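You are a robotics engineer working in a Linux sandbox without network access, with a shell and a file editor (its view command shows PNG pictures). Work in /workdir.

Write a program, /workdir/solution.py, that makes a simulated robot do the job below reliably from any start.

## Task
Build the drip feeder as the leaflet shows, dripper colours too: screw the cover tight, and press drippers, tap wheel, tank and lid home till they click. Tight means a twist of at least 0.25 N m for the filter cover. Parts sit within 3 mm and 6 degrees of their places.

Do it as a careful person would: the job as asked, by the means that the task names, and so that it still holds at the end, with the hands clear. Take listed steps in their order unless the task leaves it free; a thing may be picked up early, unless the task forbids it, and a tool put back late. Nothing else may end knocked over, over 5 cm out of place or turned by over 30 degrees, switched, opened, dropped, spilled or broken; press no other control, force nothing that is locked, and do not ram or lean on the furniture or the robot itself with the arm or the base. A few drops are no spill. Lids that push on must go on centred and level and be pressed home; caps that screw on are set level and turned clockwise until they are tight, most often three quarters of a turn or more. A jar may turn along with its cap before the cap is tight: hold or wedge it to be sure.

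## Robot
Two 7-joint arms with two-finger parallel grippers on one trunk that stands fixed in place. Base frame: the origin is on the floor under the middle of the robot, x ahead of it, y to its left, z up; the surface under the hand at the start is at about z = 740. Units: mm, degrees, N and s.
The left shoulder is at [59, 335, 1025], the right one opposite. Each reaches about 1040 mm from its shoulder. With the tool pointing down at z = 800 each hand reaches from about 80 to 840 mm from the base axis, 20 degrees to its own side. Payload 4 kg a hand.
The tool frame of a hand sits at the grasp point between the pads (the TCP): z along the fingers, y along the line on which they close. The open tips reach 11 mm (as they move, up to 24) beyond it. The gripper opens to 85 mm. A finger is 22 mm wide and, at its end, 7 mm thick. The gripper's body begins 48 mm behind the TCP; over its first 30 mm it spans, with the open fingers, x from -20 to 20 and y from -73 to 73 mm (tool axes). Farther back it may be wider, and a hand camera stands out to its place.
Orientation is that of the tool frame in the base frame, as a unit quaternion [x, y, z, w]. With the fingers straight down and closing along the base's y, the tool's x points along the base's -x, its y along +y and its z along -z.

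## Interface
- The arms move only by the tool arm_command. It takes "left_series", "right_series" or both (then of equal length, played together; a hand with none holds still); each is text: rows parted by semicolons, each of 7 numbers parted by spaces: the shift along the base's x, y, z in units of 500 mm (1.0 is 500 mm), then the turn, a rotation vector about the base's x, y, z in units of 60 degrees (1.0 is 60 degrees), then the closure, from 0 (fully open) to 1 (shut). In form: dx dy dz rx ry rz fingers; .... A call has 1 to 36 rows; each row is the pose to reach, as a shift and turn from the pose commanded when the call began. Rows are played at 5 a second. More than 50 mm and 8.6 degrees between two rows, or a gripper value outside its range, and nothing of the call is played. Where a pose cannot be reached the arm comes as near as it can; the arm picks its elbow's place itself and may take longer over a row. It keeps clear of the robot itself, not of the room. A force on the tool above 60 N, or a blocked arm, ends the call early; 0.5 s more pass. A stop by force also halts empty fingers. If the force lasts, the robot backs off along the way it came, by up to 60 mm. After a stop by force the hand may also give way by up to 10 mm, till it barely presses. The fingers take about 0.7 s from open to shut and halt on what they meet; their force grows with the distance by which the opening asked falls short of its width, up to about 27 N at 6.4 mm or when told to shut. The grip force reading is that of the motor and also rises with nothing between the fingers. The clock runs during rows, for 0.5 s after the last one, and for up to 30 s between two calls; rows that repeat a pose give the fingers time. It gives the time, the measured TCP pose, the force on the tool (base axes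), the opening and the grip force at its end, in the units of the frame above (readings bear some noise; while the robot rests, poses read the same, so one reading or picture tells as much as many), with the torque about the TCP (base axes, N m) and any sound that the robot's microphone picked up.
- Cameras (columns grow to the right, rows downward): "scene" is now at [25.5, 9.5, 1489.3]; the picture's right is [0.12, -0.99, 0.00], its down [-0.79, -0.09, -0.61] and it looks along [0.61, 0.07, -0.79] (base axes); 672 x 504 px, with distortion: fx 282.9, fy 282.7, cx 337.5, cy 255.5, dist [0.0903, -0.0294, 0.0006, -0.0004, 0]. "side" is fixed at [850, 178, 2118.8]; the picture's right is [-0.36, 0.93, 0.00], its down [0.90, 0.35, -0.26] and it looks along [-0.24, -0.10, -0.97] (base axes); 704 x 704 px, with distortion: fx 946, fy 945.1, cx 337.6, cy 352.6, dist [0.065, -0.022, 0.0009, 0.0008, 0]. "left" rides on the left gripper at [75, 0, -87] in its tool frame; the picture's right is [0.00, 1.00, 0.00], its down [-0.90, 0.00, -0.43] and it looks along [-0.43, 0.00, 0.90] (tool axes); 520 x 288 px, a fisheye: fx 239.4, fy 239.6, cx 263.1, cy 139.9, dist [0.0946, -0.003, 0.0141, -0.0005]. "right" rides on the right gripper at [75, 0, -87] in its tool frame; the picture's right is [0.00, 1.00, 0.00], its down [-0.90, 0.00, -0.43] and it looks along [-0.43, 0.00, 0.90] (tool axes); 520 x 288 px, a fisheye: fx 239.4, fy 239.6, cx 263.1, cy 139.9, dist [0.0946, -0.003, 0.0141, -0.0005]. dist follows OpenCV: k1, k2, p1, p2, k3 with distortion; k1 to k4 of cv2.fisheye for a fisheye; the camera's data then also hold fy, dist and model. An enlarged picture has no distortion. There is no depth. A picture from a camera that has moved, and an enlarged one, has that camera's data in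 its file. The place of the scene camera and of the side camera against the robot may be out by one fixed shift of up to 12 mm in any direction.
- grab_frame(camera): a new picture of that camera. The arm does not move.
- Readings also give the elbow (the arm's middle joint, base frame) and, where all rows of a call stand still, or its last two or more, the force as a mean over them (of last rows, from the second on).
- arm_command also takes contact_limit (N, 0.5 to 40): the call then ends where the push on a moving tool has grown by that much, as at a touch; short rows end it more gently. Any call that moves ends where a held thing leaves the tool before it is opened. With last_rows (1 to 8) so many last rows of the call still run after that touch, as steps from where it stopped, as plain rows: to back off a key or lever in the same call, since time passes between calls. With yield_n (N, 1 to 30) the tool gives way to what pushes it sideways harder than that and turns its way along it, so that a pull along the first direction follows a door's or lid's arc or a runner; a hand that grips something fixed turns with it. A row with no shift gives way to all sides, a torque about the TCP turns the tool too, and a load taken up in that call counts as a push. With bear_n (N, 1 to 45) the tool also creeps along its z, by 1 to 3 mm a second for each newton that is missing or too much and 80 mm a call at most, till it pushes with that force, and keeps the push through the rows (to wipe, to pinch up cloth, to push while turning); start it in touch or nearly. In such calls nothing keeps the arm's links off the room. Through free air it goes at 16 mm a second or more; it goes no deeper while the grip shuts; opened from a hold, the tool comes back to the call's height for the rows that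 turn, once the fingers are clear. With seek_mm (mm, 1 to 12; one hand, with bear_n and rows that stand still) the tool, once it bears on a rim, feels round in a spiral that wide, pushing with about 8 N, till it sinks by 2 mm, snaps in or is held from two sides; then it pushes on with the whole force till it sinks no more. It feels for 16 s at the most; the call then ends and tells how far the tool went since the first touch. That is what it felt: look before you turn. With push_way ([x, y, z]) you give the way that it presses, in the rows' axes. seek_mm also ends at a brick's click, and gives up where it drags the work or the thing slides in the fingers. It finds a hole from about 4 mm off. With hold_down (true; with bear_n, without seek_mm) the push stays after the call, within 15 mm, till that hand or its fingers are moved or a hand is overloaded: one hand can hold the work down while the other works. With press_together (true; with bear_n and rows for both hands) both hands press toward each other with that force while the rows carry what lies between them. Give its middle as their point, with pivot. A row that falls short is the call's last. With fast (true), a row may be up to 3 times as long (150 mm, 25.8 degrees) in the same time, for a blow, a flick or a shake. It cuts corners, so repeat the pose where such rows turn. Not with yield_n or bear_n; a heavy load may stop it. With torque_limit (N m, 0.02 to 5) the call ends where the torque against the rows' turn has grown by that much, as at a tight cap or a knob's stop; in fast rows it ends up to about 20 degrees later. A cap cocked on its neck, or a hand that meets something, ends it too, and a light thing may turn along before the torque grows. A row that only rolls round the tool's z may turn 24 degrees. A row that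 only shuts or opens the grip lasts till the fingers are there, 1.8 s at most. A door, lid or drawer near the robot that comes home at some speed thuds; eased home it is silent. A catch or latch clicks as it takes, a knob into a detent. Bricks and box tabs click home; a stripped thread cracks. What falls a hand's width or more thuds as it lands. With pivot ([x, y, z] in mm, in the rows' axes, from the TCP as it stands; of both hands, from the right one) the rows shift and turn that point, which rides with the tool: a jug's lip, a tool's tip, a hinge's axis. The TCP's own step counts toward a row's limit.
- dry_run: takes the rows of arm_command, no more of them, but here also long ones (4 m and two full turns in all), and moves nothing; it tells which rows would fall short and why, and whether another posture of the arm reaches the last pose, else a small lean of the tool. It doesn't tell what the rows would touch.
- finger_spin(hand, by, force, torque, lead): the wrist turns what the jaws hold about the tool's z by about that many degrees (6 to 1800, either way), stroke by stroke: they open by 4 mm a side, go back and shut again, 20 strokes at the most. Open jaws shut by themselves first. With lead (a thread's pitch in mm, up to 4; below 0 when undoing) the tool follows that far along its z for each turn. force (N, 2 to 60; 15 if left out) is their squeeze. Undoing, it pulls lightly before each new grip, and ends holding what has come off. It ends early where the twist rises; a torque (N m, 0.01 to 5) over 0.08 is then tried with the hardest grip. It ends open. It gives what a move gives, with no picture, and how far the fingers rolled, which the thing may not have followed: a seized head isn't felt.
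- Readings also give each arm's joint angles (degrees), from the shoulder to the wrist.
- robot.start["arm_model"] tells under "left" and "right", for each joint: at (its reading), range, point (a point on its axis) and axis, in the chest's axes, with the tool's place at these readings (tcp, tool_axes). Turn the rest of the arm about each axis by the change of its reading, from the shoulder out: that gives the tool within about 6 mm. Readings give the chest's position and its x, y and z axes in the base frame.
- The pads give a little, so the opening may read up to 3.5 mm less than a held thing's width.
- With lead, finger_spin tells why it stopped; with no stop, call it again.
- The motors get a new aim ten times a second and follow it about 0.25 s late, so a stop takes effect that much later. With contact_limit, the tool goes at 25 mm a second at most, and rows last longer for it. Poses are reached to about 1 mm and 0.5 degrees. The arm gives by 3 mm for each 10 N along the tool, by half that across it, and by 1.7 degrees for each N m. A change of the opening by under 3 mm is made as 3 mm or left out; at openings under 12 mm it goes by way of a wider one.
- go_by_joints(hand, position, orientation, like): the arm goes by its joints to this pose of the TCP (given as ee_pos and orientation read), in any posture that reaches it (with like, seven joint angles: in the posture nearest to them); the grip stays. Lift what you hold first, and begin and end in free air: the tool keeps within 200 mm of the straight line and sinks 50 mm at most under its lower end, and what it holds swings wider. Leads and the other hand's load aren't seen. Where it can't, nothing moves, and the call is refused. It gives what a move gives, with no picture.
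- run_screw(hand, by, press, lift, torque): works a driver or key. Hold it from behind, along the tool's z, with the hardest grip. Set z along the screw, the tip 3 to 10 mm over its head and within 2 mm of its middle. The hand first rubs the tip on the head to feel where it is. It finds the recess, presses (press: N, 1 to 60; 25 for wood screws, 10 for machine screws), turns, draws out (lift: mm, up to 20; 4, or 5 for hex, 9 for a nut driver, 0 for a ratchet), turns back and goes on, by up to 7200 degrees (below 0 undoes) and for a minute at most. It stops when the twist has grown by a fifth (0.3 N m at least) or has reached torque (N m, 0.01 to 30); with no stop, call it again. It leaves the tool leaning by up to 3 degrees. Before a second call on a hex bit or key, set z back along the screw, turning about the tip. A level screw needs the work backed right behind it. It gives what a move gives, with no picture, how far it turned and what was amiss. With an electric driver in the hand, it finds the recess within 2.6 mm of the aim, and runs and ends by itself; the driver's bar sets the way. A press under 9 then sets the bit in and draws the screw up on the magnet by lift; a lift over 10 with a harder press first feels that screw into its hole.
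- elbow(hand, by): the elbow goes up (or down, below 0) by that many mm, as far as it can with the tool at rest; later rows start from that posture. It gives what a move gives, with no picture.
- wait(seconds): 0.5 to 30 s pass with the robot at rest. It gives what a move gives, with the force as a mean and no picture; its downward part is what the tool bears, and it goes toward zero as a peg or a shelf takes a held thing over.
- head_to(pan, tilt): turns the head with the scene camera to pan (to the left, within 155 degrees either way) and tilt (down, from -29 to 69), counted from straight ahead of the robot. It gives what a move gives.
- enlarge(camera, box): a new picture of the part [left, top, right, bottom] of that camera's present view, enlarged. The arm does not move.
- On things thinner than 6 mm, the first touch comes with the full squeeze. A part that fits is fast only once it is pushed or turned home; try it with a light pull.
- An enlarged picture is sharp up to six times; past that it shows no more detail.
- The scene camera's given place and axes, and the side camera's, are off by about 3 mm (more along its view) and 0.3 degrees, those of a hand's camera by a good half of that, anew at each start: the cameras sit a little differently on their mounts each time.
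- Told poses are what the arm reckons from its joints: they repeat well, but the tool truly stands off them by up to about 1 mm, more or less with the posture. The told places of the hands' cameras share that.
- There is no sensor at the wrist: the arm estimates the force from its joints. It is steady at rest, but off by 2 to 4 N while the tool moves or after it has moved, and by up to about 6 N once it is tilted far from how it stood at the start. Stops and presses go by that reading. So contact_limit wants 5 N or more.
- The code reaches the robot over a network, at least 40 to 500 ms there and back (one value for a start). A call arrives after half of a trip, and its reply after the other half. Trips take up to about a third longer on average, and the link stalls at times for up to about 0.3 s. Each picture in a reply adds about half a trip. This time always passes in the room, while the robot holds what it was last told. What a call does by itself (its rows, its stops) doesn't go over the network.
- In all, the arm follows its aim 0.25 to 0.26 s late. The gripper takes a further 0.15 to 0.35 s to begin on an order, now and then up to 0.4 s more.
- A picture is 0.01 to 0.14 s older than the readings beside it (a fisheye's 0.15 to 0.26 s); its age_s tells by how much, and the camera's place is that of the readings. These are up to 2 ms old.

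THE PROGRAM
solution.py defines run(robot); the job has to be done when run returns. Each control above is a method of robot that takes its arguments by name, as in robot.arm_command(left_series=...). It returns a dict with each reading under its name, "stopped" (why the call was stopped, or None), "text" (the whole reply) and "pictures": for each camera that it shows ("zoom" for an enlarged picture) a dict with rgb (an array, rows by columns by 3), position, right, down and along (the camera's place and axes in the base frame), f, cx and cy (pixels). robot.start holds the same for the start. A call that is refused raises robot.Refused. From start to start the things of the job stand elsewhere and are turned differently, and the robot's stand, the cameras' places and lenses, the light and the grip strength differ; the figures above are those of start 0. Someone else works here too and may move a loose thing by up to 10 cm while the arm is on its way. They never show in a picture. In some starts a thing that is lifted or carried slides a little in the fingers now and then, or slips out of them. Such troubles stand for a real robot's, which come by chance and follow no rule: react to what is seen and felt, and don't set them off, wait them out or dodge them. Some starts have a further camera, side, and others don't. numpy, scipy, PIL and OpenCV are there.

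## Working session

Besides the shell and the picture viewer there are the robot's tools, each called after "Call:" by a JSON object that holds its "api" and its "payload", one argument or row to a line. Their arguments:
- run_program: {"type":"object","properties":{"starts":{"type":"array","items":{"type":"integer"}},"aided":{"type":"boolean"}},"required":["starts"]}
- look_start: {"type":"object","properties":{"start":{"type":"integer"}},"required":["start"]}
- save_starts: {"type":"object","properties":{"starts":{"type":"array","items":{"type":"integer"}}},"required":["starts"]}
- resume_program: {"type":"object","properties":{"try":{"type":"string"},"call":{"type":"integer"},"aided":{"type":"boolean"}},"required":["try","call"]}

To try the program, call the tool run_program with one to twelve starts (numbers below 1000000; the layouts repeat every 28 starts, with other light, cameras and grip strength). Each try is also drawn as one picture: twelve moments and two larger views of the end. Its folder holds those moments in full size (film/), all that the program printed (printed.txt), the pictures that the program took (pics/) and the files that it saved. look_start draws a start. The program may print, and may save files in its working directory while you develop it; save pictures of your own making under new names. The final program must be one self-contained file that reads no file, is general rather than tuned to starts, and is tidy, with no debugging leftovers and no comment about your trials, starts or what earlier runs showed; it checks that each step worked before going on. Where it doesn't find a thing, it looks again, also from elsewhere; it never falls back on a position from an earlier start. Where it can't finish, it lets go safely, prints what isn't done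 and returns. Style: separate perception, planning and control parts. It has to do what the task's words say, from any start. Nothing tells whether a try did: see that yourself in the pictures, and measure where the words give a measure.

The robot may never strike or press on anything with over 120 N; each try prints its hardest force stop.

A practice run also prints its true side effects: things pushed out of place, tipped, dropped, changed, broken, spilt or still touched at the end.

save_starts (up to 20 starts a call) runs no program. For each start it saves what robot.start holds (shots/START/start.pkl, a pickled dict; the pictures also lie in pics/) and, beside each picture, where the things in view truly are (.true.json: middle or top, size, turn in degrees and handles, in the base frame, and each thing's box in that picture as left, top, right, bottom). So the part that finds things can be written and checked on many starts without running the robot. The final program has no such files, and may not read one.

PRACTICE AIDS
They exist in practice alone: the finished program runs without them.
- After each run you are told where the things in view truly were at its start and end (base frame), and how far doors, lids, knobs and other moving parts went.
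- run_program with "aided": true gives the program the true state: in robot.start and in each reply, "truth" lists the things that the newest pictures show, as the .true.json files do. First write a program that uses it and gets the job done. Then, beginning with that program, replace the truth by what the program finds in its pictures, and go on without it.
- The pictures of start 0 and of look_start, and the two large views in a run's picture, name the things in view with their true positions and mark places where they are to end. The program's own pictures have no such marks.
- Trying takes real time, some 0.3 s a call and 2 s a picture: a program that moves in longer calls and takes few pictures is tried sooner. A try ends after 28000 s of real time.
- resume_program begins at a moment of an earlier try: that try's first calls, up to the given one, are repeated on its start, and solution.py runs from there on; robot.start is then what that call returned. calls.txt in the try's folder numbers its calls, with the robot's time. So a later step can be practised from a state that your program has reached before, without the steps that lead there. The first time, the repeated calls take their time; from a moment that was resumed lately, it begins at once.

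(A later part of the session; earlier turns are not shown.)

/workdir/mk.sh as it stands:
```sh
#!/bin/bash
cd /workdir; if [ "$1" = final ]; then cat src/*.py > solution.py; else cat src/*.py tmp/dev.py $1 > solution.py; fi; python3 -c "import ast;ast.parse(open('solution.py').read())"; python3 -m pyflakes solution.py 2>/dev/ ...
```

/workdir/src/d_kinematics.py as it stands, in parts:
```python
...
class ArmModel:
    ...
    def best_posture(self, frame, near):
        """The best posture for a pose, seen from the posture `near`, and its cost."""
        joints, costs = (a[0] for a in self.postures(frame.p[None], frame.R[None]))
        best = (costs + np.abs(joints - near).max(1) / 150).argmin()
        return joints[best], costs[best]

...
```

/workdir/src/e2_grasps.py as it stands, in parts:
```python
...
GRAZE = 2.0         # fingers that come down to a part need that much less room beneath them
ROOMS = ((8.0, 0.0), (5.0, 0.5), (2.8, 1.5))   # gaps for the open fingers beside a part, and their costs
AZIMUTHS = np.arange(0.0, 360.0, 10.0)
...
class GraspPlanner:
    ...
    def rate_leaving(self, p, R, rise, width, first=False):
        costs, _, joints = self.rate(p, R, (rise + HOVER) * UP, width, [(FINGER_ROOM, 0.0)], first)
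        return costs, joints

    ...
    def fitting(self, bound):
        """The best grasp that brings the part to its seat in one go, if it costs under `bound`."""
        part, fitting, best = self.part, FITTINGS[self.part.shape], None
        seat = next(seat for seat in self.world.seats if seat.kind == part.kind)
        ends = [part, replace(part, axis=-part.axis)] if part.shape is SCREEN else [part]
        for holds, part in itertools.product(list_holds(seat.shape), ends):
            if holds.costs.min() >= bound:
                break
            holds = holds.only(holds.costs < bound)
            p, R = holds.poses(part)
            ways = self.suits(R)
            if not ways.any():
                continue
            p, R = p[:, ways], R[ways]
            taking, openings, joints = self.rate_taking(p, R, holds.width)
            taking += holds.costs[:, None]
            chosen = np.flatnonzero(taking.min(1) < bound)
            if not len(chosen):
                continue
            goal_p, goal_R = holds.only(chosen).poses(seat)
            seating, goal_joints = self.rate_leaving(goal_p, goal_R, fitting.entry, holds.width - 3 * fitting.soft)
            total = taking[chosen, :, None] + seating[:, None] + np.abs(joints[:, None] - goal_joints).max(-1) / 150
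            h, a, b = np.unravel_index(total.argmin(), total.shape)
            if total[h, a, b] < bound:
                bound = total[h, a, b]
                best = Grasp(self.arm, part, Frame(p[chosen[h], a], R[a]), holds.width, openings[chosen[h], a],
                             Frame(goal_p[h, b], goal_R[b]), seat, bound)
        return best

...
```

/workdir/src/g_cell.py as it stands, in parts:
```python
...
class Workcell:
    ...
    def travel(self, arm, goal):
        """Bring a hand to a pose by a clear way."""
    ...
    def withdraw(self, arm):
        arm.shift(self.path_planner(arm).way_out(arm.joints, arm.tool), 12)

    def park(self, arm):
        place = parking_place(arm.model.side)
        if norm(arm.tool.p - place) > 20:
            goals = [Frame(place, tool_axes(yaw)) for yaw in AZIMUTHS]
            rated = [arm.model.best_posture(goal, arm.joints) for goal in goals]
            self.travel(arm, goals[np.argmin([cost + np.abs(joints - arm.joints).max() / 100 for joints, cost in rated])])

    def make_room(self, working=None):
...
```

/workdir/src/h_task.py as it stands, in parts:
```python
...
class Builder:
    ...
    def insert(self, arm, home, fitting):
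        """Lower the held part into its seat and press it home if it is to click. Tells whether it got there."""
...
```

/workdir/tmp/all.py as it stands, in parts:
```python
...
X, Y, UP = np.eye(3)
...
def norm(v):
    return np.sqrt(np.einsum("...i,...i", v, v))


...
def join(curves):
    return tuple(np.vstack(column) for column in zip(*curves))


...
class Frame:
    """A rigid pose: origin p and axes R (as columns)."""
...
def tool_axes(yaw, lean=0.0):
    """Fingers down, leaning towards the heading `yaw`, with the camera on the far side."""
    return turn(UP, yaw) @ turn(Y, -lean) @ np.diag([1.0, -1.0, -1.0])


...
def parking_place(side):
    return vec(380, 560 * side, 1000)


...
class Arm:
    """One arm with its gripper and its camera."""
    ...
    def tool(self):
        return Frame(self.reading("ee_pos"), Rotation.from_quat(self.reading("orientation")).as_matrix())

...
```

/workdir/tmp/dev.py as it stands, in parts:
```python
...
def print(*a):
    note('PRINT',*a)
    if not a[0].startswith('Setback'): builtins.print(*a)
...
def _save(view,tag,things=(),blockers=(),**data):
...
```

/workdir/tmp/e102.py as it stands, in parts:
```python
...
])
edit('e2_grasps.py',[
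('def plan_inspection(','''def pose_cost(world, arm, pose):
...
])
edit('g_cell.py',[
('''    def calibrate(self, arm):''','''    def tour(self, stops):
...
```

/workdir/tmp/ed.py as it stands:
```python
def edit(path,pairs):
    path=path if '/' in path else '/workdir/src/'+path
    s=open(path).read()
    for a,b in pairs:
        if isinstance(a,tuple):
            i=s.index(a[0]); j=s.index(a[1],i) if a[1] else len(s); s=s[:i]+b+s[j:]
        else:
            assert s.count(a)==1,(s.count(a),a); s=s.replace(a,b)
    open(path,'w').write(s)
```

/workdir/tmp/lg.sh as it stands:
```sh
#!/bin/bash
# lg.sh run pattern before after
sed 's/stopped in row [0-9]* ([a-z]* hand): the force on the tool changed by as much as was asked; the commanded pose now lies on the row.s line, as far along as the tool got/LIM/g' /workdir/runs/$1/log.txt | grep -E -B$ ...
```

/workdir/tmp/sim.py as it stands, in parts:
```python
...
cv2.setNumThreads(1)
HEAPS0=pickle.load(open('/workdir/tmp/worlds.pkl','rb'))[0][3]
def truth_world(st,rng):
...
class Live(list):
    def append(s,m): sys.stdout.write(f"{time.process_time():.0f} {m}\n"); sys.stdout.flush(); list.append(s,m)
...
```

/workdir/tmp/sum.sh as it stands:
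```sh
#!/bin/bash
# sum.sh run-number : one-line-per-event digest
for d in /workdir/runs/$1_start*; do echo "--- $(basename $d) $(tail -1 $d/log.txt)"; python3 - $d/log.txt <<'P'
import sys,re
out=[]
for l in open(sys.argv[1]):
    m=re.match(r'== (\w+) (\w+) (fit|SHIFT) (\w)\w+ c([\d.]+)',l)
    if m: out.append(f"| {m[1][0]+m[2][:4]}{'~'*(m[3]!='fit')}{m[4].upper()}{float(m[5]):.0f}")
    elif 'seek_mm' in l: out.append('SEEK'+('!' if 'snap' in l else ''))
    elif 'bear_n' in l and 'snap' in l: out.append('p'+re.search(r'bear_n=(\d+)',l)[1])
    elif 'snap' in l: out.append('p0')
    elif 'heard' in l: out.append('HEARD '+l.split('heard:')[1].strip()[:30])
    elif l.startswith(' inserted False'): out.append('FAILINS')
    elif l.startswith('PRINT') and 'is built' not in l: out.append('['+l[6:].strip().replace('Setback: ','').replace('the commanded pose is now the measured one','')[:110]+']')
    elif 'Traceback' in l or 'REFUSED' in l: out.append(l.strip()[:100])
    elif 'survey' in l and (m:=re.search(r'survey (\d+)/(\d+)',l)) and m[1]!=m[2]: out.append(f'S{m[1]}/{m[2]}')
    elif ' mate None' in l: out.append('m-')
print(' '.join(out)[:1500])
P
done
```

```bash
cd /workdir && cat > tmp/t51.py <<'E'
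import glob,re,numpy as np
for f in sorted(glob.glob('runs/01[6-9]_*/log.txt')+glob.glob('runs/02[01]_*/log.txt')):
    cur=None;seq=[]
    for l in list(open(f))+['== x x fit mid [0] gz [0 0 0]']:
        m=re.match(r'== (\w+) (\w+) (fit|SHIFT).*mid \[(.*?)\].*gz \[(.*?)\]',l)
        if m:
            if cur=='dripper' and seq and (gz[2]<-.55 and gz[2]>-.65 or gz[2]<-.75 or len(seq)>3): print(f[5:16],mid,gz,' '.join(seq))
            cur=m[2]; gz=np.array(m[5].split(),float); mid=m[4]; seq=[]
        m=re.search(r'bear_n=(\d+) push_way=\S+ \S+ \S+ (seek_mm=4 )?p \[(.*?)\] F \[(.*?)\]',l)
        if m: seq.append(f"{m[1]}{'s'*bool(m[2])}:{m[3].split()[2]}{'!'*('snap' in l)}")
E
python3 tmp/t51.py
```

```text
018_start10  0.  -0.  20.3 [ 0.  0. -1.] 12:814.8!
018_start18  0.  -0.  20.3 [ 0.  0. -1.] 12:815.3 18:814.3!
018_start18  0.   0.  23.8 [ 0.2  0.5 -0.8] 12s:814.3 12:814. 18:812.9!
019_start0/  0.   0.  23.8 [-0.1  0.6 -0.8] 12s:813.1 12:812.7 18:812.6 25:812.6 34:812.3 12:813.8 18:812.9 25:812.9 34:812.8 12:815.5 18:814.5!
019_start12  0.   0.  20.3 [ 0.  0. -1.] 12:814.4 18:813.6!
019_start4/  0.   0.  20.3 [ 0.  0. -1.] 12:814.5 18:813.2!
020_start12 -0.  -0.  20.3 [ 0.  0. -1.] 12:814.8 18:813.7! 18:813.7
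020_start12 -7.   0.  20.3 [ 0.9 -0.3 -0.2] 12:806.7 18:806.4 25:804.4! 25:804.1
020_start12 -7.   0.  20.3 [ 0.6  0.7 -0.2] 12s:806.1 12:805.4 18:804.2! 18:804.1
020_start13 -7.   0.  20.3 [ 1.   0.2 -0.2] 12:806.2 18:805.9 25:804.8! 25:804.8
020_start16  0.   0.  20.3 [ 0.  0. -1.] 12:815.8 18:814.7! 18:814.7
020_start16 -7.   0.  20.3 [ 1.  -0.  -0.2] 12s:805.1 12:804.7 18:803.5! 18:803.4
020_start7/ -7.  -0.  22.3 [ 0.9 -0.  -0.4] 12:809.8 18:809.5 25:808.2! 25:808.1
021_start65 -7.   0.  20.3 [-0.3 -0.9 -0.4] 12:810.7 18:810.5 25:809.5! 25:809.5
021_start71 -3.5  0.  23.8 [-0.3  0.8 -0.5] 12s:812.1 12:811. 18:810.1! 18:810.1
021_start71  0.  -0.  23.8 [ 0.4 -0.4 -0.8] 12:811.9 18:811.9 25:811.8 34:811.8 12:811.9 18:811.9 25:811.8 34:811.8 12:812.6 18:812.4 25:812.1! 25:812.1
021_start72  0.  -0.  20.3 [ 0.  0. -1.] 12:815.1 18:814.2! 18:814.2
021_start75 -3.5 -0.  23.8 [ 0.7 -0.  -0.7] 12:815.2 18:815.1 25:814.! 25:814.
021_start76 -0.   0.  20.3 [ 0.  0. -1.] 12:815.3 18:814.2! 18:814.1
021_start78 -7.   0.  20.3 [-0.5  0.8 -0.4] 12s:809.4 12:809.3 18:808.2! 18:808.2
021_start79 -7.   0.  20.3 [ 0.9 -0.3 -0.2] 12s:806.4 12:806.1 18:805.! 18:805.
021_start79  3.5 -0.  23.8 [ 0.4 -0.6 -0.7] 12s:813.7 12:813.2 18:812.2! 18:812.2
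021_start81  0.   0.  23.8 [ 0.4 -0.4 -0.8] 12:812. 18:811.9 25:811.9 34:811.8 12:813.2 18:812.1! 18:812.1
021_start82 -7.   0.  20.3 [-0.3 -0.9 -0.4] 12:811.1 18:810.6 25:809.8! 25:809.8
021_start82 -7.  -0.  20.3 [ 1.  -0.  -0.2] 12s:805.5 12:805.1 18:803.9! 18:803.9
021_start82 -7.  -0.  20.3 [-0.6 -0.7 -0.4] 12:813.7 18:813.1 25:812.3! 25:812.3
021_start82 -7.  -0.  20.3 [ 1.  -0.  -0.2] 12:806.4 18:806. 25:804.8! 25:804.8
021_start83  0.   0.  20.3 [ 0.  0. -1.] 12:815. 18:813.9! 18:813.9
021_start83  7.   0.  23.8 [ 0.8 -0.  -0.6] 12s:810.8 12:810.5 18:810.4 25:809.2! 25:809.2
021_start83 -7.  -0.  20.3 [ 1.  -0.  -0.2] 12s:807.6 12:807.3 18:807.! 18:806.3
```

```bash
cd /workdir && sed -n 330,535p src/b_models.py
```

```text
    """The feeder's base; z = 0 under the middle of its plate, the row of holes towards -x."""
    colour = "black"
    PLATE = ((-75, -130, 0), (75, 130, 8.3))
    MANIFOLD = ((-55, -120, 8), (-25, 120, 36))
    HOLES = [(-40, 100 - 40 * i, 36) for i in range(6)]
    RODS = (   # (from, to, radius, paint): two pipes, the tap's post, its spindle and the filter bowl
        ((35, -48, 18), (35, 19, 18), 6, "white"), ((-25, -60, 18), (23, -60, 18), 6, "white"),
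        ((35, -60, 8), (35, -60, 40), 12, "black"), ((35, -60, 40), (35, -60, 50), 4, "hollow"),
        ((35, 45, 8), (35, 45, 60), 26.1, "hollow"))
    RIMS = (((35, -60, 40), 12), ((35, -60, 50), 3), ((35, 45, 60), 26.1), ((35, 45, 60), 21.9))

    def solids(self):
        rods = [(*self.frame.to_world([start, end]), radius) for start, end, radius, _ in self.RODS]
        return [self.box(self.PLATE), *(Cylinder((a + b) / 2, unit(b - a), norm(b - a) / 2, radius) for a, b, radius in rods),
                self.box(self.MANIFOLD)]

    def patches(self, eye):
        paints = "black", *(rod[3] for rod in self.RODS), "white"
        return [(solid.corners(), paint) for solid, paint in zip(self.solids(), paints)]

    def outline(self, eye):
        rounds = [(hole, 4.45) for hole in self.HOLES] + list(self.RIMS)
        curves = [circle(self.frame.to_world(centre), UP, radius, int(12 + radius)) for centre, radius in rounds]
        for start, end, radius, _ in self.RODS:
            curves += limbs(*self.frame.to_world([start, end]), (radius, radius), eye, 5)
        curves += self.box(self.PLATE).edges(12) + self.box(self.MANIFOLD).edges(8)
        return unhidden(*join(curves), eye, self.solids())


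class Leaflet(Fixture):
    """The leaflet on its stand; the origin is the middle of the sheet's lower edge."""
    colour = "white"
    WIDTH, LENGTH, LEAN = 420.0, 297.0, 25.8

    @property
    def sheet(self):
        """Frame of the sheet: z runs up it, y to its left, x into it."""
        return Frame(self.frame.p, self.frame.R @ turn(Y, self.LEAN))

    def face(self):
        return self.sheet.to_world([(0, side * self.WIDTH / 2, up * self.LENGTH)
                                    for side, up in ((1, 0), (-1, 0), (-1, 1), (1, 1))])

    def solids(self):
        half = self.WIDTH / 2
        return [Box(self.sheet, (-3, -half - 3, 0), (25, half + 3, self.LENGTH + 3)),
                self.box(((75, -half, 0), (200, half, 150)))]

    def patches(self, eye):
        return [(self.face(), "white")]

    def outline(self, eye):
        face = self.face()
        return join([segment(a, b, 12) for a, b in zip(face, np.roll(face, 1, 0))])


@dataclass
class Assembly:
    """The feeder with the parts that are built into it, as seen around the point `centre`."""
    feeder: Feeder
    parts: list
    centre: np.ndarray

    def moved(self, motion):
        return Assembly(self.feeder.moved(motion), [part.moved(motion) for part in self.parts], motion.to_world(self.centre))

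    def outline(self, eye):
        curves = [unhidden(*self.feeder.outline(eye), eye, solids_of(self.parts))]
        for part in self.parts:
            if part.shape not in (SCREEN, SEAL):
                points, stretches = part.outline(eye)
                others = self.feeder.solids() + solids_of(other for other in self.parts if other is not part)
                curves.append(unhidden(points[::3], 3 * stretches[::3], eye, others))
        return join(curves)


def unhidden(points, stretches, eye, solids):
    """The samples of an outline that none of the solids hides from the eye."""
    shown = np.ones(len(points), bool)
    for solid in solids:
        enter, leave = solid.crossing(points, unit(eye - points), 0.25)
        shown &= np.maximum(enter, 1.5) >= np.minimum(leave, norm(eye - points))
    return points[shown], stretches[shown]


@dataclass
class Gripper:
    """The gripper at a pose and an opening."""
    tool: Frame
    opening: float

    @property
    def centre(self):
        return self.tool.p

    def moved(self, motion):
        return replace(self, tool=motion @ self.tool)

    @staticmethod
    def tip(opening):
        """How far the finger tips reach beyond the TCP."""
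        return np.sqrt(57.1 ** 2 - (opening / 2 - 5.4) ** 2) - 32.6

    def solids(self):
        tip, inner = self.tip(self.opening), self.opening / 2
        finger = (((-11.5, inner - 0.5, tip - 39), (11.5, inner + 8.5, tip + 0.5)),
                  ((-14, inner + 5, tip - 60), (14, inner + 15, tip - 6)),
                  ((-20, inner - 2, -90), (20, inner + 40, tip - 39)))
        return [Box(Frame(self.tool.p, self.tool.R @ turn(UP, side)), *corners)
                for side in (0, 180) for corners in finger] + [Box(self.tool, (-22, -60, -110), (22, 60, -48))]

    def outline(self, eye):
        """The edges of the pads that the hand's camera sees against the background."""
        tip, inner = self.tip(self.opening), self.opening / 2 + 0.27
        lines = (((-11, inner, tip - 26), (-11, inner, tip - 5)), ((-6, inner, tip), (6, inner, tip)),
                 ((10.2, inner + 1.5, tip - 0.6), (10.2, inner + 6, tip - 0.6)))
        return join([segment(*self.tool.to_world(vec(1, side, 1) * ends), spacing)
                     for side in (-1, 1) for ends, spacing in zip(lines, (1, 1, 0.3))])

    @classmethod
    def finger_spheres(cls, opening):
        """The fingers as (x, y, z, radius) in the tool frame."""
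        tip, inner = cls.tip(opening), opening / 2
        pad = [(x, inner + y, tip - z, 2) for x in (-9, -4.5, 0, 4.5, 9) for y in (2, 5.3)
               for z in (2, 6.5, 12, 18, 26, 35) if abs(x) < 9 or z > 2]
        pad += [(x, inner + 3.7, tip - 3.7, 3.7) for x in (-7.3, 7.3)]
        back = [(x, inner + 10, tip - z, 4) for x in (-4, 4) for z in (10.5, 17, 24, 32)]
        knuckle = [(x, inner + y, tip - z, 8) for x in (-6, 6) for y, z in ((8, 46), (18, 48), (27, 48))]
        link = [(x, inner + 27 + share * (34 - inner), tip - 48 - share * 48, 11)
                for x in (-8, 8) for share in (0.35, 0.7, 1)]
        one = np.array(pad + back + knuckle + link, float)
        return np.vstack([one, one * vec(1, -1, 1, 1)])

    @classmethod
    def spheres(cls, opening):
        return np.vstack([cls.finger_spheres(opening), cls.body_spheres()])

    @staticmethod
    def body_spheres():
        palm = [(0, y, z, 21) for y, z in ((-12, -68), (12, -68), (-25, -88), (25, -88))]
        wrist = [(0, 0, z, r) for z, r in ((-125, 43), (-155, 46), (-190, 50), (-230, 50), (-270, 52), (-310, 56))]
        box = [(-42, y, z, 17) for y in (-8, 8) for z in (-92, -116)]
        camera = [(82, y, -102, 23) for y in (-6, 6)] + [(62, y, -148, 29) for y in (-28, 0, 28)]
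        return np.array(palm + wrist + box + camera, float)


def inset(corners, point):
    """How far a point lies inside an outline on the table."""
    return cv2.pointPolygonTest(corners.astype(np.float32), tuple(map(float, point[:2])), True)


@dataclass
class World:
    """What is known of the table."""
    table: np.ndarray   # the corners of its top
    board: Board
    feeder: Feeder
    leaflet: Leaflet
    heaps: list = field(default_factory=list)
    loose: list = field(default_factory=list)
    built: list = field(default_factory=list)
    seats: list = field(default_factory=list)     # the parts still to be built in, each at its place
    shunned: list = field(default_factory=list)   # tool poses that have led to trouble

    def missing(self):
        """The kinds of the parts that are still needed and not known to lie anywhere."""
        return list((Counter(seat.kind for seat in self.seats) - Counter(part.kind for part in self.loose)).elements())

    def take_in(self, found):
        """Parts that were found replace those known so far; the ones not seen are kept."""
        known, self.loose = self.loose, list(found)
        for part in known:
            if part.kind in self.missing() and all(norm(part.centre - new.centre) > 20 for new in found):
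                self.loose.append(part)

    def forget(self, part):
        self.loose = [other for other in self.loose if norm(other.centre - part.centre) > 1]

    def move_feeder(self, feeder):
        motion = feeder.frame @ self.feeder.frame.inverse()
        self.feeder = feeder
        for part in self.built + self.seats:
            part.centre, part.spoke = motion.to_world(part.centre), motion.R @ part.spoke

    def floors(self):
        table = Box(Frame(vec(0, 0, TABLE_Z), np.eye(3)), (-2000, -2000, -500), (2000, 2000, 0))
        return [table] + self.board.solids() + self.feeder.solids() + solids_of(self.built)

    def solids(self, without=None):
        return self.floors() + self.leaflet.solids() + solids_of(part for part in self.loose if part is not without)

    def floor_under(self, points, margin):
        """Height of the highest floor that reaches `margin` past each point on all sides."""
        heights = np.full(len(points), TABLE_Z)
        low, high = points.min(0), points.max(0)
        for solid in self.floors()[1:]:
            if (solid.centre + solid.extent < low)[:2].any() or (solid.centre - solid.extent > high)[:2].any():
                continue
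            over = solid.distance(points * vec(1, 1, 0) + UP * solid.centre[2]) < -margin
            heights[over] = np.maximum(heights[over], solid.centre[2] + solid.extent[2])
        return heights

    def drop_heights(self, part, centres, margin):
        """How far the part would fall from each of these places."""
        points = (part.footing() - part.centre + centres[:, None]).reshape(-1, 3)
        return (points[:, 2] - self.floor_under(points, margin)).reshape(len(centres), -1).min(1)
```

```bash
cd /workdir && cat > tmp/e1.py <<'E'
import sys; sys.path.insert(0,'/workdir/tmp')
from ed import edit
edit('e2_grasps.py',[('''            seating, goal_joints = self.rate_leaving(goal_p, goal_R, fitting.entry, holds.width - 3 * fitting.soft)
''','''            seating, goal_joints = self.rate_leaving(goal_p - GIVE * fitting.clicks * UP, goal_R, fitting.entry,
                                                     holds.width - 3 * fitting.soft)
'''),('''ROOMS = (''','''GIVE = 0.8          # and fingers that press it home need that much more
ROOMS = (''')])
edit('g_cell.py',[('''        place = parking_place(arm.model.side)
        if norm(arm.tool.p - place) > 20:
            goals = [Frame(place, tool_axes(yaw)) for yaw in AZIMUTHS]
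            rated = [arm.model.best_posture(goal, arm.joints) for goal in goals]
            self.travel(arm, goals[np.argmin([cost + np.abs(joints - arm.joints).max() / 100 for joints, cost in rated])])
''','''        """Bring a hand to its parking place. If it finds no way, it backs off, so that the next try starts elsewhere."""
        place = parking_place(arm.model.side)
        if norm(arm.tool.p - place) < 20:
            return
        goals = [Frame(place, tool_axes(yaw)) for yaw in AZIMUTHS]
        rated = [arm.model.best_posture(goal, arm.joints) for goal in goals]
        try:
            self.travel(arm, goals[np.argmin([cost + np.abs(joints - arm.joints).max() / 100 for joints, cost in rated])])
        except NoWay:
            self.withdraw(arm)
            raise
''')])
E
python3 tmp/e1.py; cat > tmp/jam.py <<'E'
# probe: pretend that the cover jams after 300 degrees, and that the head cannot read the leaflet
_spin=Arm.spin; _J=dict(n=0,r=0)
def _s(self,degrees,torque,pitch):
    _J['n']+=1
    if _J['n']==1: return _spin(self,300,torque,pitch)[0],True
    if _J['n'] in(2,3,4): return 0.,True
    return _spin(self,degrees,torque,pitch)
Arm.spin=_s
_rc=read_colour_order
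def read_colour_order(view,leaflet):
    _J['r']+=1
    if _J['r']<=2: return None
    _save(view,'leaflet'); return _rc(view,leaflet)
E
./mk.sh tmp/jam.py; echo ok
```

```text
ok
```

Call:
{"api": "run_program", "payload": {
  "starts": [82,71,81,75],
  "aided": true
}}

```text
start 82: the program ran to its end; ended at 1055 s after 513 calls; force stops 0; side effects: none; picture: runs/023_start82/film.png
truly, at the start (base frame, mm): filter screen middle [524.0, 318.0, 766.0], turned -16.0 degrees; orange seal middle [692.0, 54.0, 756.0], turned -163.0 degrees; filter cover middle [565.0, 231.0, 774.0], turned -2.0 degrees; feed tank middle [651.0, 359.0, 767.0], turned 7.0 degrees; tank lid middle [705.0, 145.0, 763.0], turned -90.0 degrees; tap wheel middle [666.0, -339.0, 757.0], turned 140.0 degrees; red dripper middle [527.0, -197.0, 760.0], turned 96.0 degrees; green dripper middle [424.0, -85.0, 750.0], turned 175.0 degrees; blue dripper middle [457.0, -414.0, 750.0], turned 1.0 degrees; red dripper middle [533.0, -317.0, 760.0], turned 139.0 degrees; blue dripper middle [526.0, -408.0, 750.0], turned 9.0 degrees; green dripper middle [539.0, -240.0, 760.0], turned -15.0 degrees; feeder base middle [557.0, -40.0, 780.0], turned -90.0 degrees; plywood board middle [590.0, -40.0, 755.0], turned -90.0 degrees; drip feeder leaflet middle [851.0, -30.0, 873.0], turned -90.0 degrees
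truly, at the end (base frame, mm): filter screen middle [592.0, 5.0, 792.0], turned -65.0 degrees; orange seal middle [592.0, 5.0, 819.0], turned -169.0 degrees; filter cover middle [593.0, 5.0, 820.0], turned 68.0 degrees; feed tank middle [593.0, 5.0, 890.0], turned 27.0 degrees; tank lid middle [593.0, 5.0, 954.0], turned -90.0 degrees; tap wheel middle [593.0, -100.0, 797.0], turned 172.0 degrees; red dripper middle [519.0, 60.0, 794.0], turned 59.0 degrees; green dripper middle [519.0, 20.0, 794.0], turned -150.0 degrees; blue dripper middle [519.0, -100.0, 794.0], turned 159.0 degrees; red dripper middle [519.0, -60.0, 794.0], turned -98.0 degrees; blue dripper middle [519.0, -20.0, 794.0], turned 179.0 degrees; green dripper middle [519.0, -140.0, 794.0], turned -137.0 degrees; straining cloth middle [570.0, -551.0, 760.0], its own corners [[536.0, -495.0, 741.0], [521.0, -595.0, 741.0], [592.0, -630.0, 741.0], [628.0, -455.0, 741.0]], 29% lying open
The drip feeder is built.

start 71: the program ran to its end; ended at 977 s after 449 calls; force stops 0; side effects: none; picture: runs/023_start71/film.png
truly, at the start (base frame, mm): filter screen middle [552.0, 235.0, 776.0], turned 82.0 degrees; orange seal middle [580.0, 95.0, 756.0], turned -90.0 degrees; filter cover middle [432.0, 204.0, 769.0], turned -88.0 degrees; feed tank middle [797.0, 222.0, 767.0], turned -37.0 degrees; tank lid middle [675.0, 85.0, 763.0], turned -90.0 degrees; tap wheel middle [728.0, -342.0, 752.0], turned -56.0 degrees; red dripper middle [535.0, -306.0, 760.0], turned 7.0 degrees; green dripper middle [408.0, -194.0, 750.0], turned -100.0 degrees; blue dripper middle [568.0, -460.0, 750.0], turned -45.0 degrees; red dripper middle [413.0, -152.0, 750.0], turned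 -83.0 degrees; blue dripper middle [497.0, -480.0, 750.0], turned -140.0 degrees; green dripper middle [572.0, -252.0, 760.0], turned 93.0 degrees; feeder base middle [557.0, -90.0, 780.0], turned -90.0 degrees; plywood board middle [590.0, -90.0, 755.0], turned -90.0 degrees
truly, at the end (base frame, mm): filter screen middle [593.0, -45.0, 792.0], turned 91.0 degrees; orange seal middle [594.0, -45.0, 819.0], turned -112.0 degrees; filter cover middle [593.0, -45.0, 820.0], turned -71.0 degrees; feed tank middle [593.0, -45.0, 890.0], turned -114.0 degrees; tank lid middle [593.0, -45.0, 954.0], turned -90.0 degrees; tap wheel middle [592.0, -150.0, 797.0], turned 20.0 degrees; red dripper middle [519.0, -110.0, 794.0], turned -82.0 degrees; green dripper middle [519.0, -30.0, 794.0], turned -131.0 degrees; blue dripper middle [518.0, -150.0, 794.0], turned -143.0 degrees; red dripper middle [519.0, 10.0, 794.0], turned -79.0 degrees; blue dripper middle [519.0, -70.0, 794.0], turned 48.0 degrees; green dripper middle [518.0, -190.0, 794.0], turned -85.0 degrees; straining cloth middle [570.0, -601.0, 760.0], its own corners [[536.0, -545.0, 741.0], [521.0, -645.0, 741.0], [592.0, -680.0, 741.0], [628.0, -505.0, 741.0]], 29% lying open
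The drip feeder is built.

start 81: the program ran to its end; ended at 1135 s after 462 calls; force stops 0; side effects: none; picture: runs/023_start81/film.png
truly, at the start (base frame, mm): filter screen middle [467.0, 285.0, 776.0], turned 90.0 degrees; orange seal middle [731.0, -18.0, 750.0], turned 168.0 degrees; filter cover middle [541.0, 337.0, 764.0], turned -75.0 degrees; feed tank middle [738.0, 291.0, 774.0], turned -46.0 degrees; tank lid middle [693.0, 59.0, 763.0], turned 93.0 degrees; tap wheel middle [664.0, -321.0, 757.0], turned -62.0 degrees; red dripper middle [533.0, -427.0, 750.0], turned -152.0 degrees; green dripper middle [540.0, -228.0, 760.0], turned 3.0 degrees; blue dripper middle [398.0, -106.0, 750.0], turned 20.0 degrees; red dripper middle [429.0, -150.0, 750.0], turned -107.0 degrees; blue dripper middle [523.0, -365.0, 760.0], turned 139.0 degrees; green dripper middle [581.0, -402.0, 750.0], turned -31.0 degrees; feeder base middle [557.0, -40.0, 780.0], turned -90.0 degrees; plywood board middle [590.0, -40.0, 755.0], turned -90.0 degrees; drip feeder leaflet middle [860.0, -40.0, 873.0], turned -90.0 degrees
truly, at the end (base frame, mm): filter screen middle [592.0, 6.0, 792.0], turned 61.0 degrees; orange seal middle [593.0, 6.0, 819.0], turned -144.0 degrees; filter cover middle [593.0, 5.0, 820.0], turned 27.0 degrees; feed tank middle [593.0, 5.0, 890.0], turned -101.0 degrees; tank lid middle [593.0, 5.0, 954.0], turned 123.0 degrees; tap wheel middle [593.0, -100.0, 797.0], turned -42.0 degrees; red dripper middle [519.0, 60.0, 794.0], turned 171.0 degrees; green dripper middle [519.0, -140.0, 794.0], turned 78.0 degrees; blue dripper middle [519.0, -20.0, 794.0], turned 25.0 degrees; red dripper middle [519.0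, -60.0, 794.0], turned -168.0 degrees; blue dripper middle [519.0, -100.0, 794.0], turned -85.0 degrees; green dripper middle [519.0, 20.0, 794.0], turned 69.0 degrees; straining cloth middle [570.0, -551.0, 760.0], its own corners [[536.0, -495.0, 741.0], [521.0, -595.0, 741.0], [592.0, -630.0, 741.0], [628.0, -455.0, 741.0]], 29% lying open
The drip feeder is built.

start 75: the program ran to its end; ended at 977 s after 455 calls; force stops 0; side effects: none; picture: runs/023_start75/film.png
truly, at the start (base frame, mm): filter screen middle [555.0, 245.0, 776.0], turned -90.0 degrees; orange seal middle [739.0, 79.0, 756.0], turned -40.0 degrees; filter cover middle [519.0, 374.0, 774.0], turned 77.0 degrees; feed tank middle [808.0, 359.0, 767.0], turned -8.0 degrees; tank lid middle [738.0, 197.0, 763.0], turned 54.0 degrees; tap wheel middle [753.0, -205.0, 757.0], turned 174.0 degrees; red dripper middle [479.0, -62.0, 750.0], turned -97.0 degrees; green dripper middle [637.0, -302.0, 750.0], turned -119.0 degrees; blue dripper middle [581.0, -235.0, 760.0], turned -166.0 degrees; red dripper middle [588.0, -314.0, 750.0], turned -54.0 degrees; blue dripper middle [572.0, -99.0, 760.0], turned 84.0 degrees; green dripper middle [508.0, -312.0, 750.0], turned -4.0 degrees; feeder base middle [607.0, 60.0, 780.0], turned -90.0 degrees; plywood board middle [640.0, 60.0, 755.0], turned -90.0 degrees; straining cloth middle [620.0, -451.0, 760.0], its own corners [[586.0, -395.0, 741.0], [571.0, -495.0, 741.0], [642.0, -530.0, 741.0], [678.0, -355.0, 741.0]], 29% lying open
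truly, at the end (base frame, mm): filter screen middle [641.0, 106.0, 792.0], turned -109.0 degrees; orange seal middle [642.0, 106.0, 819.0], turned -80.0 degrees; filter cover middle [641.0, 106.0, 820.0], turned 170.0 degrees; feed tank middle [641.0, 106.0, 890.0], turned 34.0 degrees; tank lid middle [641.0, 106.0, 954.0], turned 54.0 degrees; tap wheel middle [642.0, 1.0, 797.0], turned -166.0 degrees; red dripper middle [567.0, 161.0, 794.0], turned -122.0 degrees; green dripper middle [568.0, -39.0, 794.0], turned -14.0 degrees; blue dripper middle [568.0, 1.0, 794.0], turned -104.0 degrees; red dripper middle [568.0, 41.0, 794.0], turned 25.0 degrees; blue dripper middle [568.0, 81.0, 794.0], turned -164.0 degrees; green dripper middle [567.0, 121.0, 794.0], turned -151.0 degrees; straining cloth middle [620.0, -451.0, 760.0], its own corners [[586.0, -395.0, 741.0], [571.0, -495.0, 741.0], [642.0, -530.0, 741.0], [678.0, -355.0, 741.0]], 29% lying open
The drip feeder is built.
```

```bash
cd /workdir && tmp/sum.sh 023; tmp/lg.sh 023_start82 "finger_spin" 1 3 250 | head -60; grep -h colours runs/023_*/log.txt
```

```text
--- 023_start71 END cpu 150.44 t 976.5 calls 449
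| gdripL5 p18 | rdripR5 p18 | bdripR5 p18 | bdripR6 p12 | gdrip~L2 | gdripR5 p12 | rdrip~R1 | rdripR5 p18 | twheeR2 p12 | fscreL3 | osealL3 | fcoveR1 [the filter cover does not screw down tight.] S2/3 | fcoveL0 | ftankL2 p18 | tlidL2 p12
--- 023_start75 END cpu 166.28 t 976.7 calls 455
| rdripL5 p18 | rdripR5 p18 | gdripR5 p18 | bdrip~L1 | bdripR5 p18 | gdrip~R1 | gdripR4 p18 | bdrip~R3 | bdripR5 p18 | twheeR1 p12 | fscreL3 | osealL3 | fcoveL0 [the filter cover does not screw down tight.] S2/3 | fcoveL0 | ftankL2 p18 | tlidL2 p12
--- 023_start81 END cpu 186.07 t 1135.1 calls 462
| bdripR5 p18 | rdripR5 p18 | rdripR5 [the red dripper is not where it was.] | rdripL6 p18 | bdripR7 p12 | gdrip~R1 | gdripR6 p12 | gdrip~R1 | gdripL5 p18 | twheeR1 p12 | fscreL4 | osealR4 | fcoveR1 [the filter cover does not screw down tight.] S2/3 | fcoveR0 | ftankR2 p25 | tlidR2 p12
--- 023_start82 END cpu 200.24 t 1055.2 calls 513
| gdripL4 p25 | bdripR6 p18 | bdripR6 p25 | rdrip~L1 | rdripL5 p18 | gdrip~R3 | gdripL5 HEARD thud stopped in row 7 (left ha [the green dripper has slipped out of the fingers.] | gdripR5 p18 | rdrip~L5 | rdripL5 p25 | twheeR1 p12 | fscreL3 | osealL3 [the fingers missed the orange seal.] | osealR3 | fcoveL0 [the filter cover does not screw down tight.] S2/3 | fcoveR0 | ftankL2 p25 | tlidL2 p18
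  #404 t703 l 12 contact_limit=8 p [592.4   4.5 832.6] F [ 2.4 -1.5  1.5] Tz 0.23 o 76.7 g 0.0
  #405 t737 l finger_spin by=300 force=60 torque=0.4 lead=3.0 p [591.6   5.2 830.4] F [-0.4 -2.1  2.2] Tz -0.03 o 72.5 g 0.1 fingers rolled: 300.0 strokes: 4
  #406 t765 l finger_spin by=-420.0 force=60 torque=1.0 lead=-3.0 p [592.    4.7 838.6] F [ 0.2 -1.7  0.1] Tz -0.28 o 58.5 g 36.9 STOP it has come off its thread and is still held fingers rolled: -380.0 strokes: 3 stopped: it has come off its thread 
  #407 t766 l 3 p [591.9   4.7 838.5] F [ 0.6 -1.7  0.4] Tz -0.27 o 76.4 g 0.0
  #408 t768 l 6 p [593.1   4.5 888.1] F [ 1.3 -1.2 -0.8] Tz -0.14 o 76.4 g 0.1
PRINT Setback: the filter cover does not screw down tight.
--
  #449 t820 r 13 contact_limit=8 p [593.3   4.6 833.7] F [ 1.5 -0.9 -0.3] Tz 0.01 o 76.7 g 0.0
  #450 t891 r finger_spin by=1700.0 force=60 torque=0.4 lead=3.0 p [592.8   5.4 827.3] F [ 0.7 -0.6  0.9] Tz 0.03 o 72.8 g 0.0 fingers rolled: 1030.0 strokes: 6
  #451 t918 r finger_spin by=670.0 force=60 torque=0.4 lead=3.0 p [592.7   5.4 826.9] F [1.1 1.  0.3] Tz -0.11 o 73.1 g 0.0 STOP the twist at the wrist rose to the torque asked for fingers rolled: 48.0 strokes: 2 stopped: the twist at the wrist rose 
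  #452 t931 r finger_spin by=20 force=60 torque=0.6 lead=3.0 p [592.7   5.4 826.6] F [ 0.5  0.8 -0.5] Tz 0.02 o 72.0 g 0.0 STOP the twist at the wrist rose to the torque asked for fingers rolled: 5.0 strokes: 2 stopped: the twist at the wrist rose to
  #453 t944 r finger_spin by=622.0 force=60 torque=0.4 lead=3.0 p [592.6   5.4 826.2] F [ 1.2 -0.7  0.7] Tz 0.02 o 72.5 g 0.0 STOP the twist at the wrist rose to the torque asked for fingers rolled: 0.0 strokes: 2 stopped: the twist at the wrist rose
  #454 t958 r finger_spin by=20 force=60 torque=0.6 lead=3.0 p [592.7   5.3 825.7] F [0.1 0.5 0.8] Tz 0.09 o 72.5 g 0.0 fingers rolled: 20.0 strokes: 2
  #455 t960 r 7 p [592.3   4.6 889.6] F [ 1.5 -1.1 -0.5] Tz 0.0 o 72.5 g 0.0
  #457 t963 r 10 p [615.4 -22.8 920.8] F [-0.6  1.1 -0.6] Tz -0.07 o 72.5 g 0.0
 d116 mate (array([ 2.5,  0.2, -0.6]), 0.1) hit 897 sup 0.61
colours ['red', 'green', 'blue', 'red', 'blue', 'green']
colours ['red', 'green', 'blue', 'red', 'blue', 'green']
colours ['red', 'green', 'blue', 'red', 'blue', 'green']
colours ['red', 'green', 'blue', 'red', 'blue', 'green']
```

```bash
cd /workdir && cat > tmp/t52.py <<'E'
import glob,re,sys
for f in sorted(sum([glob.glob(f'runs/{r}_*/log.txt') for r in sys.argv[1:]],[])):
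    seq=[]
    for l in open(f):
        m=re.search(r'finger_spin by=(\S+) force=60 torque=(\S+).*rolled: (\S+) strokes: (\d+)',l)
        if m: seq.append(f"{m[2]}:{float(m[3]):.0f}{'!'*('rose to the torque' in l)}{'?'*('STOP' in l and 'rose to the torque' not in l)}{'H'*('heard' in l)}")
        if seq and ' mate (' in l and not seq[-1].startswith('turn'): seq.append('turn '+re.search(r'\), (\S+)\)',l)[1])
        if seq and seq[-1].startswith('turn') and 'tank' in l: break
    print(f[5:16],*seq)
E
python3 tmp/t52.py 017 018 019 020 021 023 | cut -c1-150
```

```text
018_start1/ 0.4:820 0.4:260! 0.6:1! 0.4:0! 0.6:1! turn -0.0
018_start10 0.4:780 0.4:296! 0.6:1! 0.4:0! 0.6:1! turn 0.2
018_start11 0.4:810 0.4:270! 0.6:20 0.4:0! 0.6:0! turn 0.0
018_start12
018_start15 0.4:970 0.4:118! 0.6:1! 0.4:0! 0.6:0! turn 0.1
018_start17 0.4:1010 0.4:75! 0.6:1! 0.4:1! 0.6:0! turn 0.1
018_start18 0.4:990 0.4:99! 0.6:1! 0.4:0! 0.6:0! turn -0.6
018_start2/ 0.4:940 0.4:136! 0.6:1! 0.4:1! 0.6:0! turn 0.2
018_start3/ 0.4:800 0.4:286! 0.6:1! 0.4:1! 0.6:1! turn 0.0
018_start5/ 0.4:970 0.4:99! 0.6:1! 0.4:0! 0.6:1! turn -0.0
018_start6/ 0.4:980 0.4:91! 0.6:0! 0.4:1! 0.6:0! turn 0.3
018_start9/ 0.4:810 0.4:260! 0.6:1! 0.4:1! 0.6:0! turn 0.3
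019_start0/ 0.4:900 0.4:183! 0.6:20 0.4:1! 0.6:1! turn 0.1
019_start12
019_start13
019_start4/ 0.4:750 0.4:312! 0.6:1! 0.4:0! 0.6:0! turn 1.8
019_start7/ 0.4:750 0.4:332! 0.6:1! 0.4:1! 0.6:0! turn 0.1
019_start8/ 0.4:950 0.4:135! 0.6:11! 0.4:0! 0.6:1! turn -0.0
020_start12 0.4:780 0.4:310! 0.6:1! 0.4:0! 0.6:0! turn -0.0
020_start13 0.4:790 0.4:296! 0.6:1! 0.4:0! 0.6:0! turn 0.2
020_start16
020_start7/ 0.4:760 0.4:322! 0.6:0! 0.4:1! 0.6:1! turn 0.2
021_start57 0.4:900 0.4:180! 0.6:1! 0.4:6! 0.6:0! turn 0.2
021_start59 0.4:970 0.4:100! 0.6:1! 0.4:0! 0.6:0! turn 0.2
021_start65 0.4:810 0.4:261! 0.6:1! 0.4:0! 0.6:1! turn 0.2
021_start71 0.4:860 0.4:228! 0.6:1! 0.4:1! 0.6:0! turn -0.2
021_start72 0.4:810 0.4:270! 0.6:0! 0.4:0! 0.6:0! turn 0.2
021_start75 0.4:810 0.4:261! 0.6:1! 0.4:0! 0.6:1! turn 0.1
021_start76 0.4:790 0.4:296! 0.6:1! 0.4:0! 0.6:1! turn -0.0
021_start78 0.4:840 0.4:229! 0.6:1! 0.4:0! 0.6:0! turn -0.0
021_start79 0.4:790 0.4:296! 0.6:1! 0.4:0! 0.6:0! turn 0.1
021_start81 0.4:970 0.4:119! 0.6:1! 0.4:0! 0.6:0! turn 0.2
021_start82 0.4:1020 0.4:70! 0.6:1! 0.4:0! 0.6:1!
021_start83 0.4:960 0.4:125! 0.6:1! 0.4:0! 0.6:0! turn 0.0
023_start71 0.4:300 1.0:-390? turn 0.5 0.4:780 0.4:322! 0.6:1! 0.4:0! 0.6:1! turn 0.2
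023_start75 0.4:300 1.0:-400? turn 0.3 0.4:960 0.4:114! 0.6:1! 0.4:0! 0.6:0! turn 0.4
023_start81 0.4:300 1.0:-410? turn 0.3 0.4:990 0.4:99! 0.6:1! 0.4:1! 0.6:1! turn -0.4
023_start82 0.4:300 1.0:-380? turn 0.2 0.4:1030 0.4:48! 0.6:5! 0.4:0! 0.6:20 turn 0.1
```

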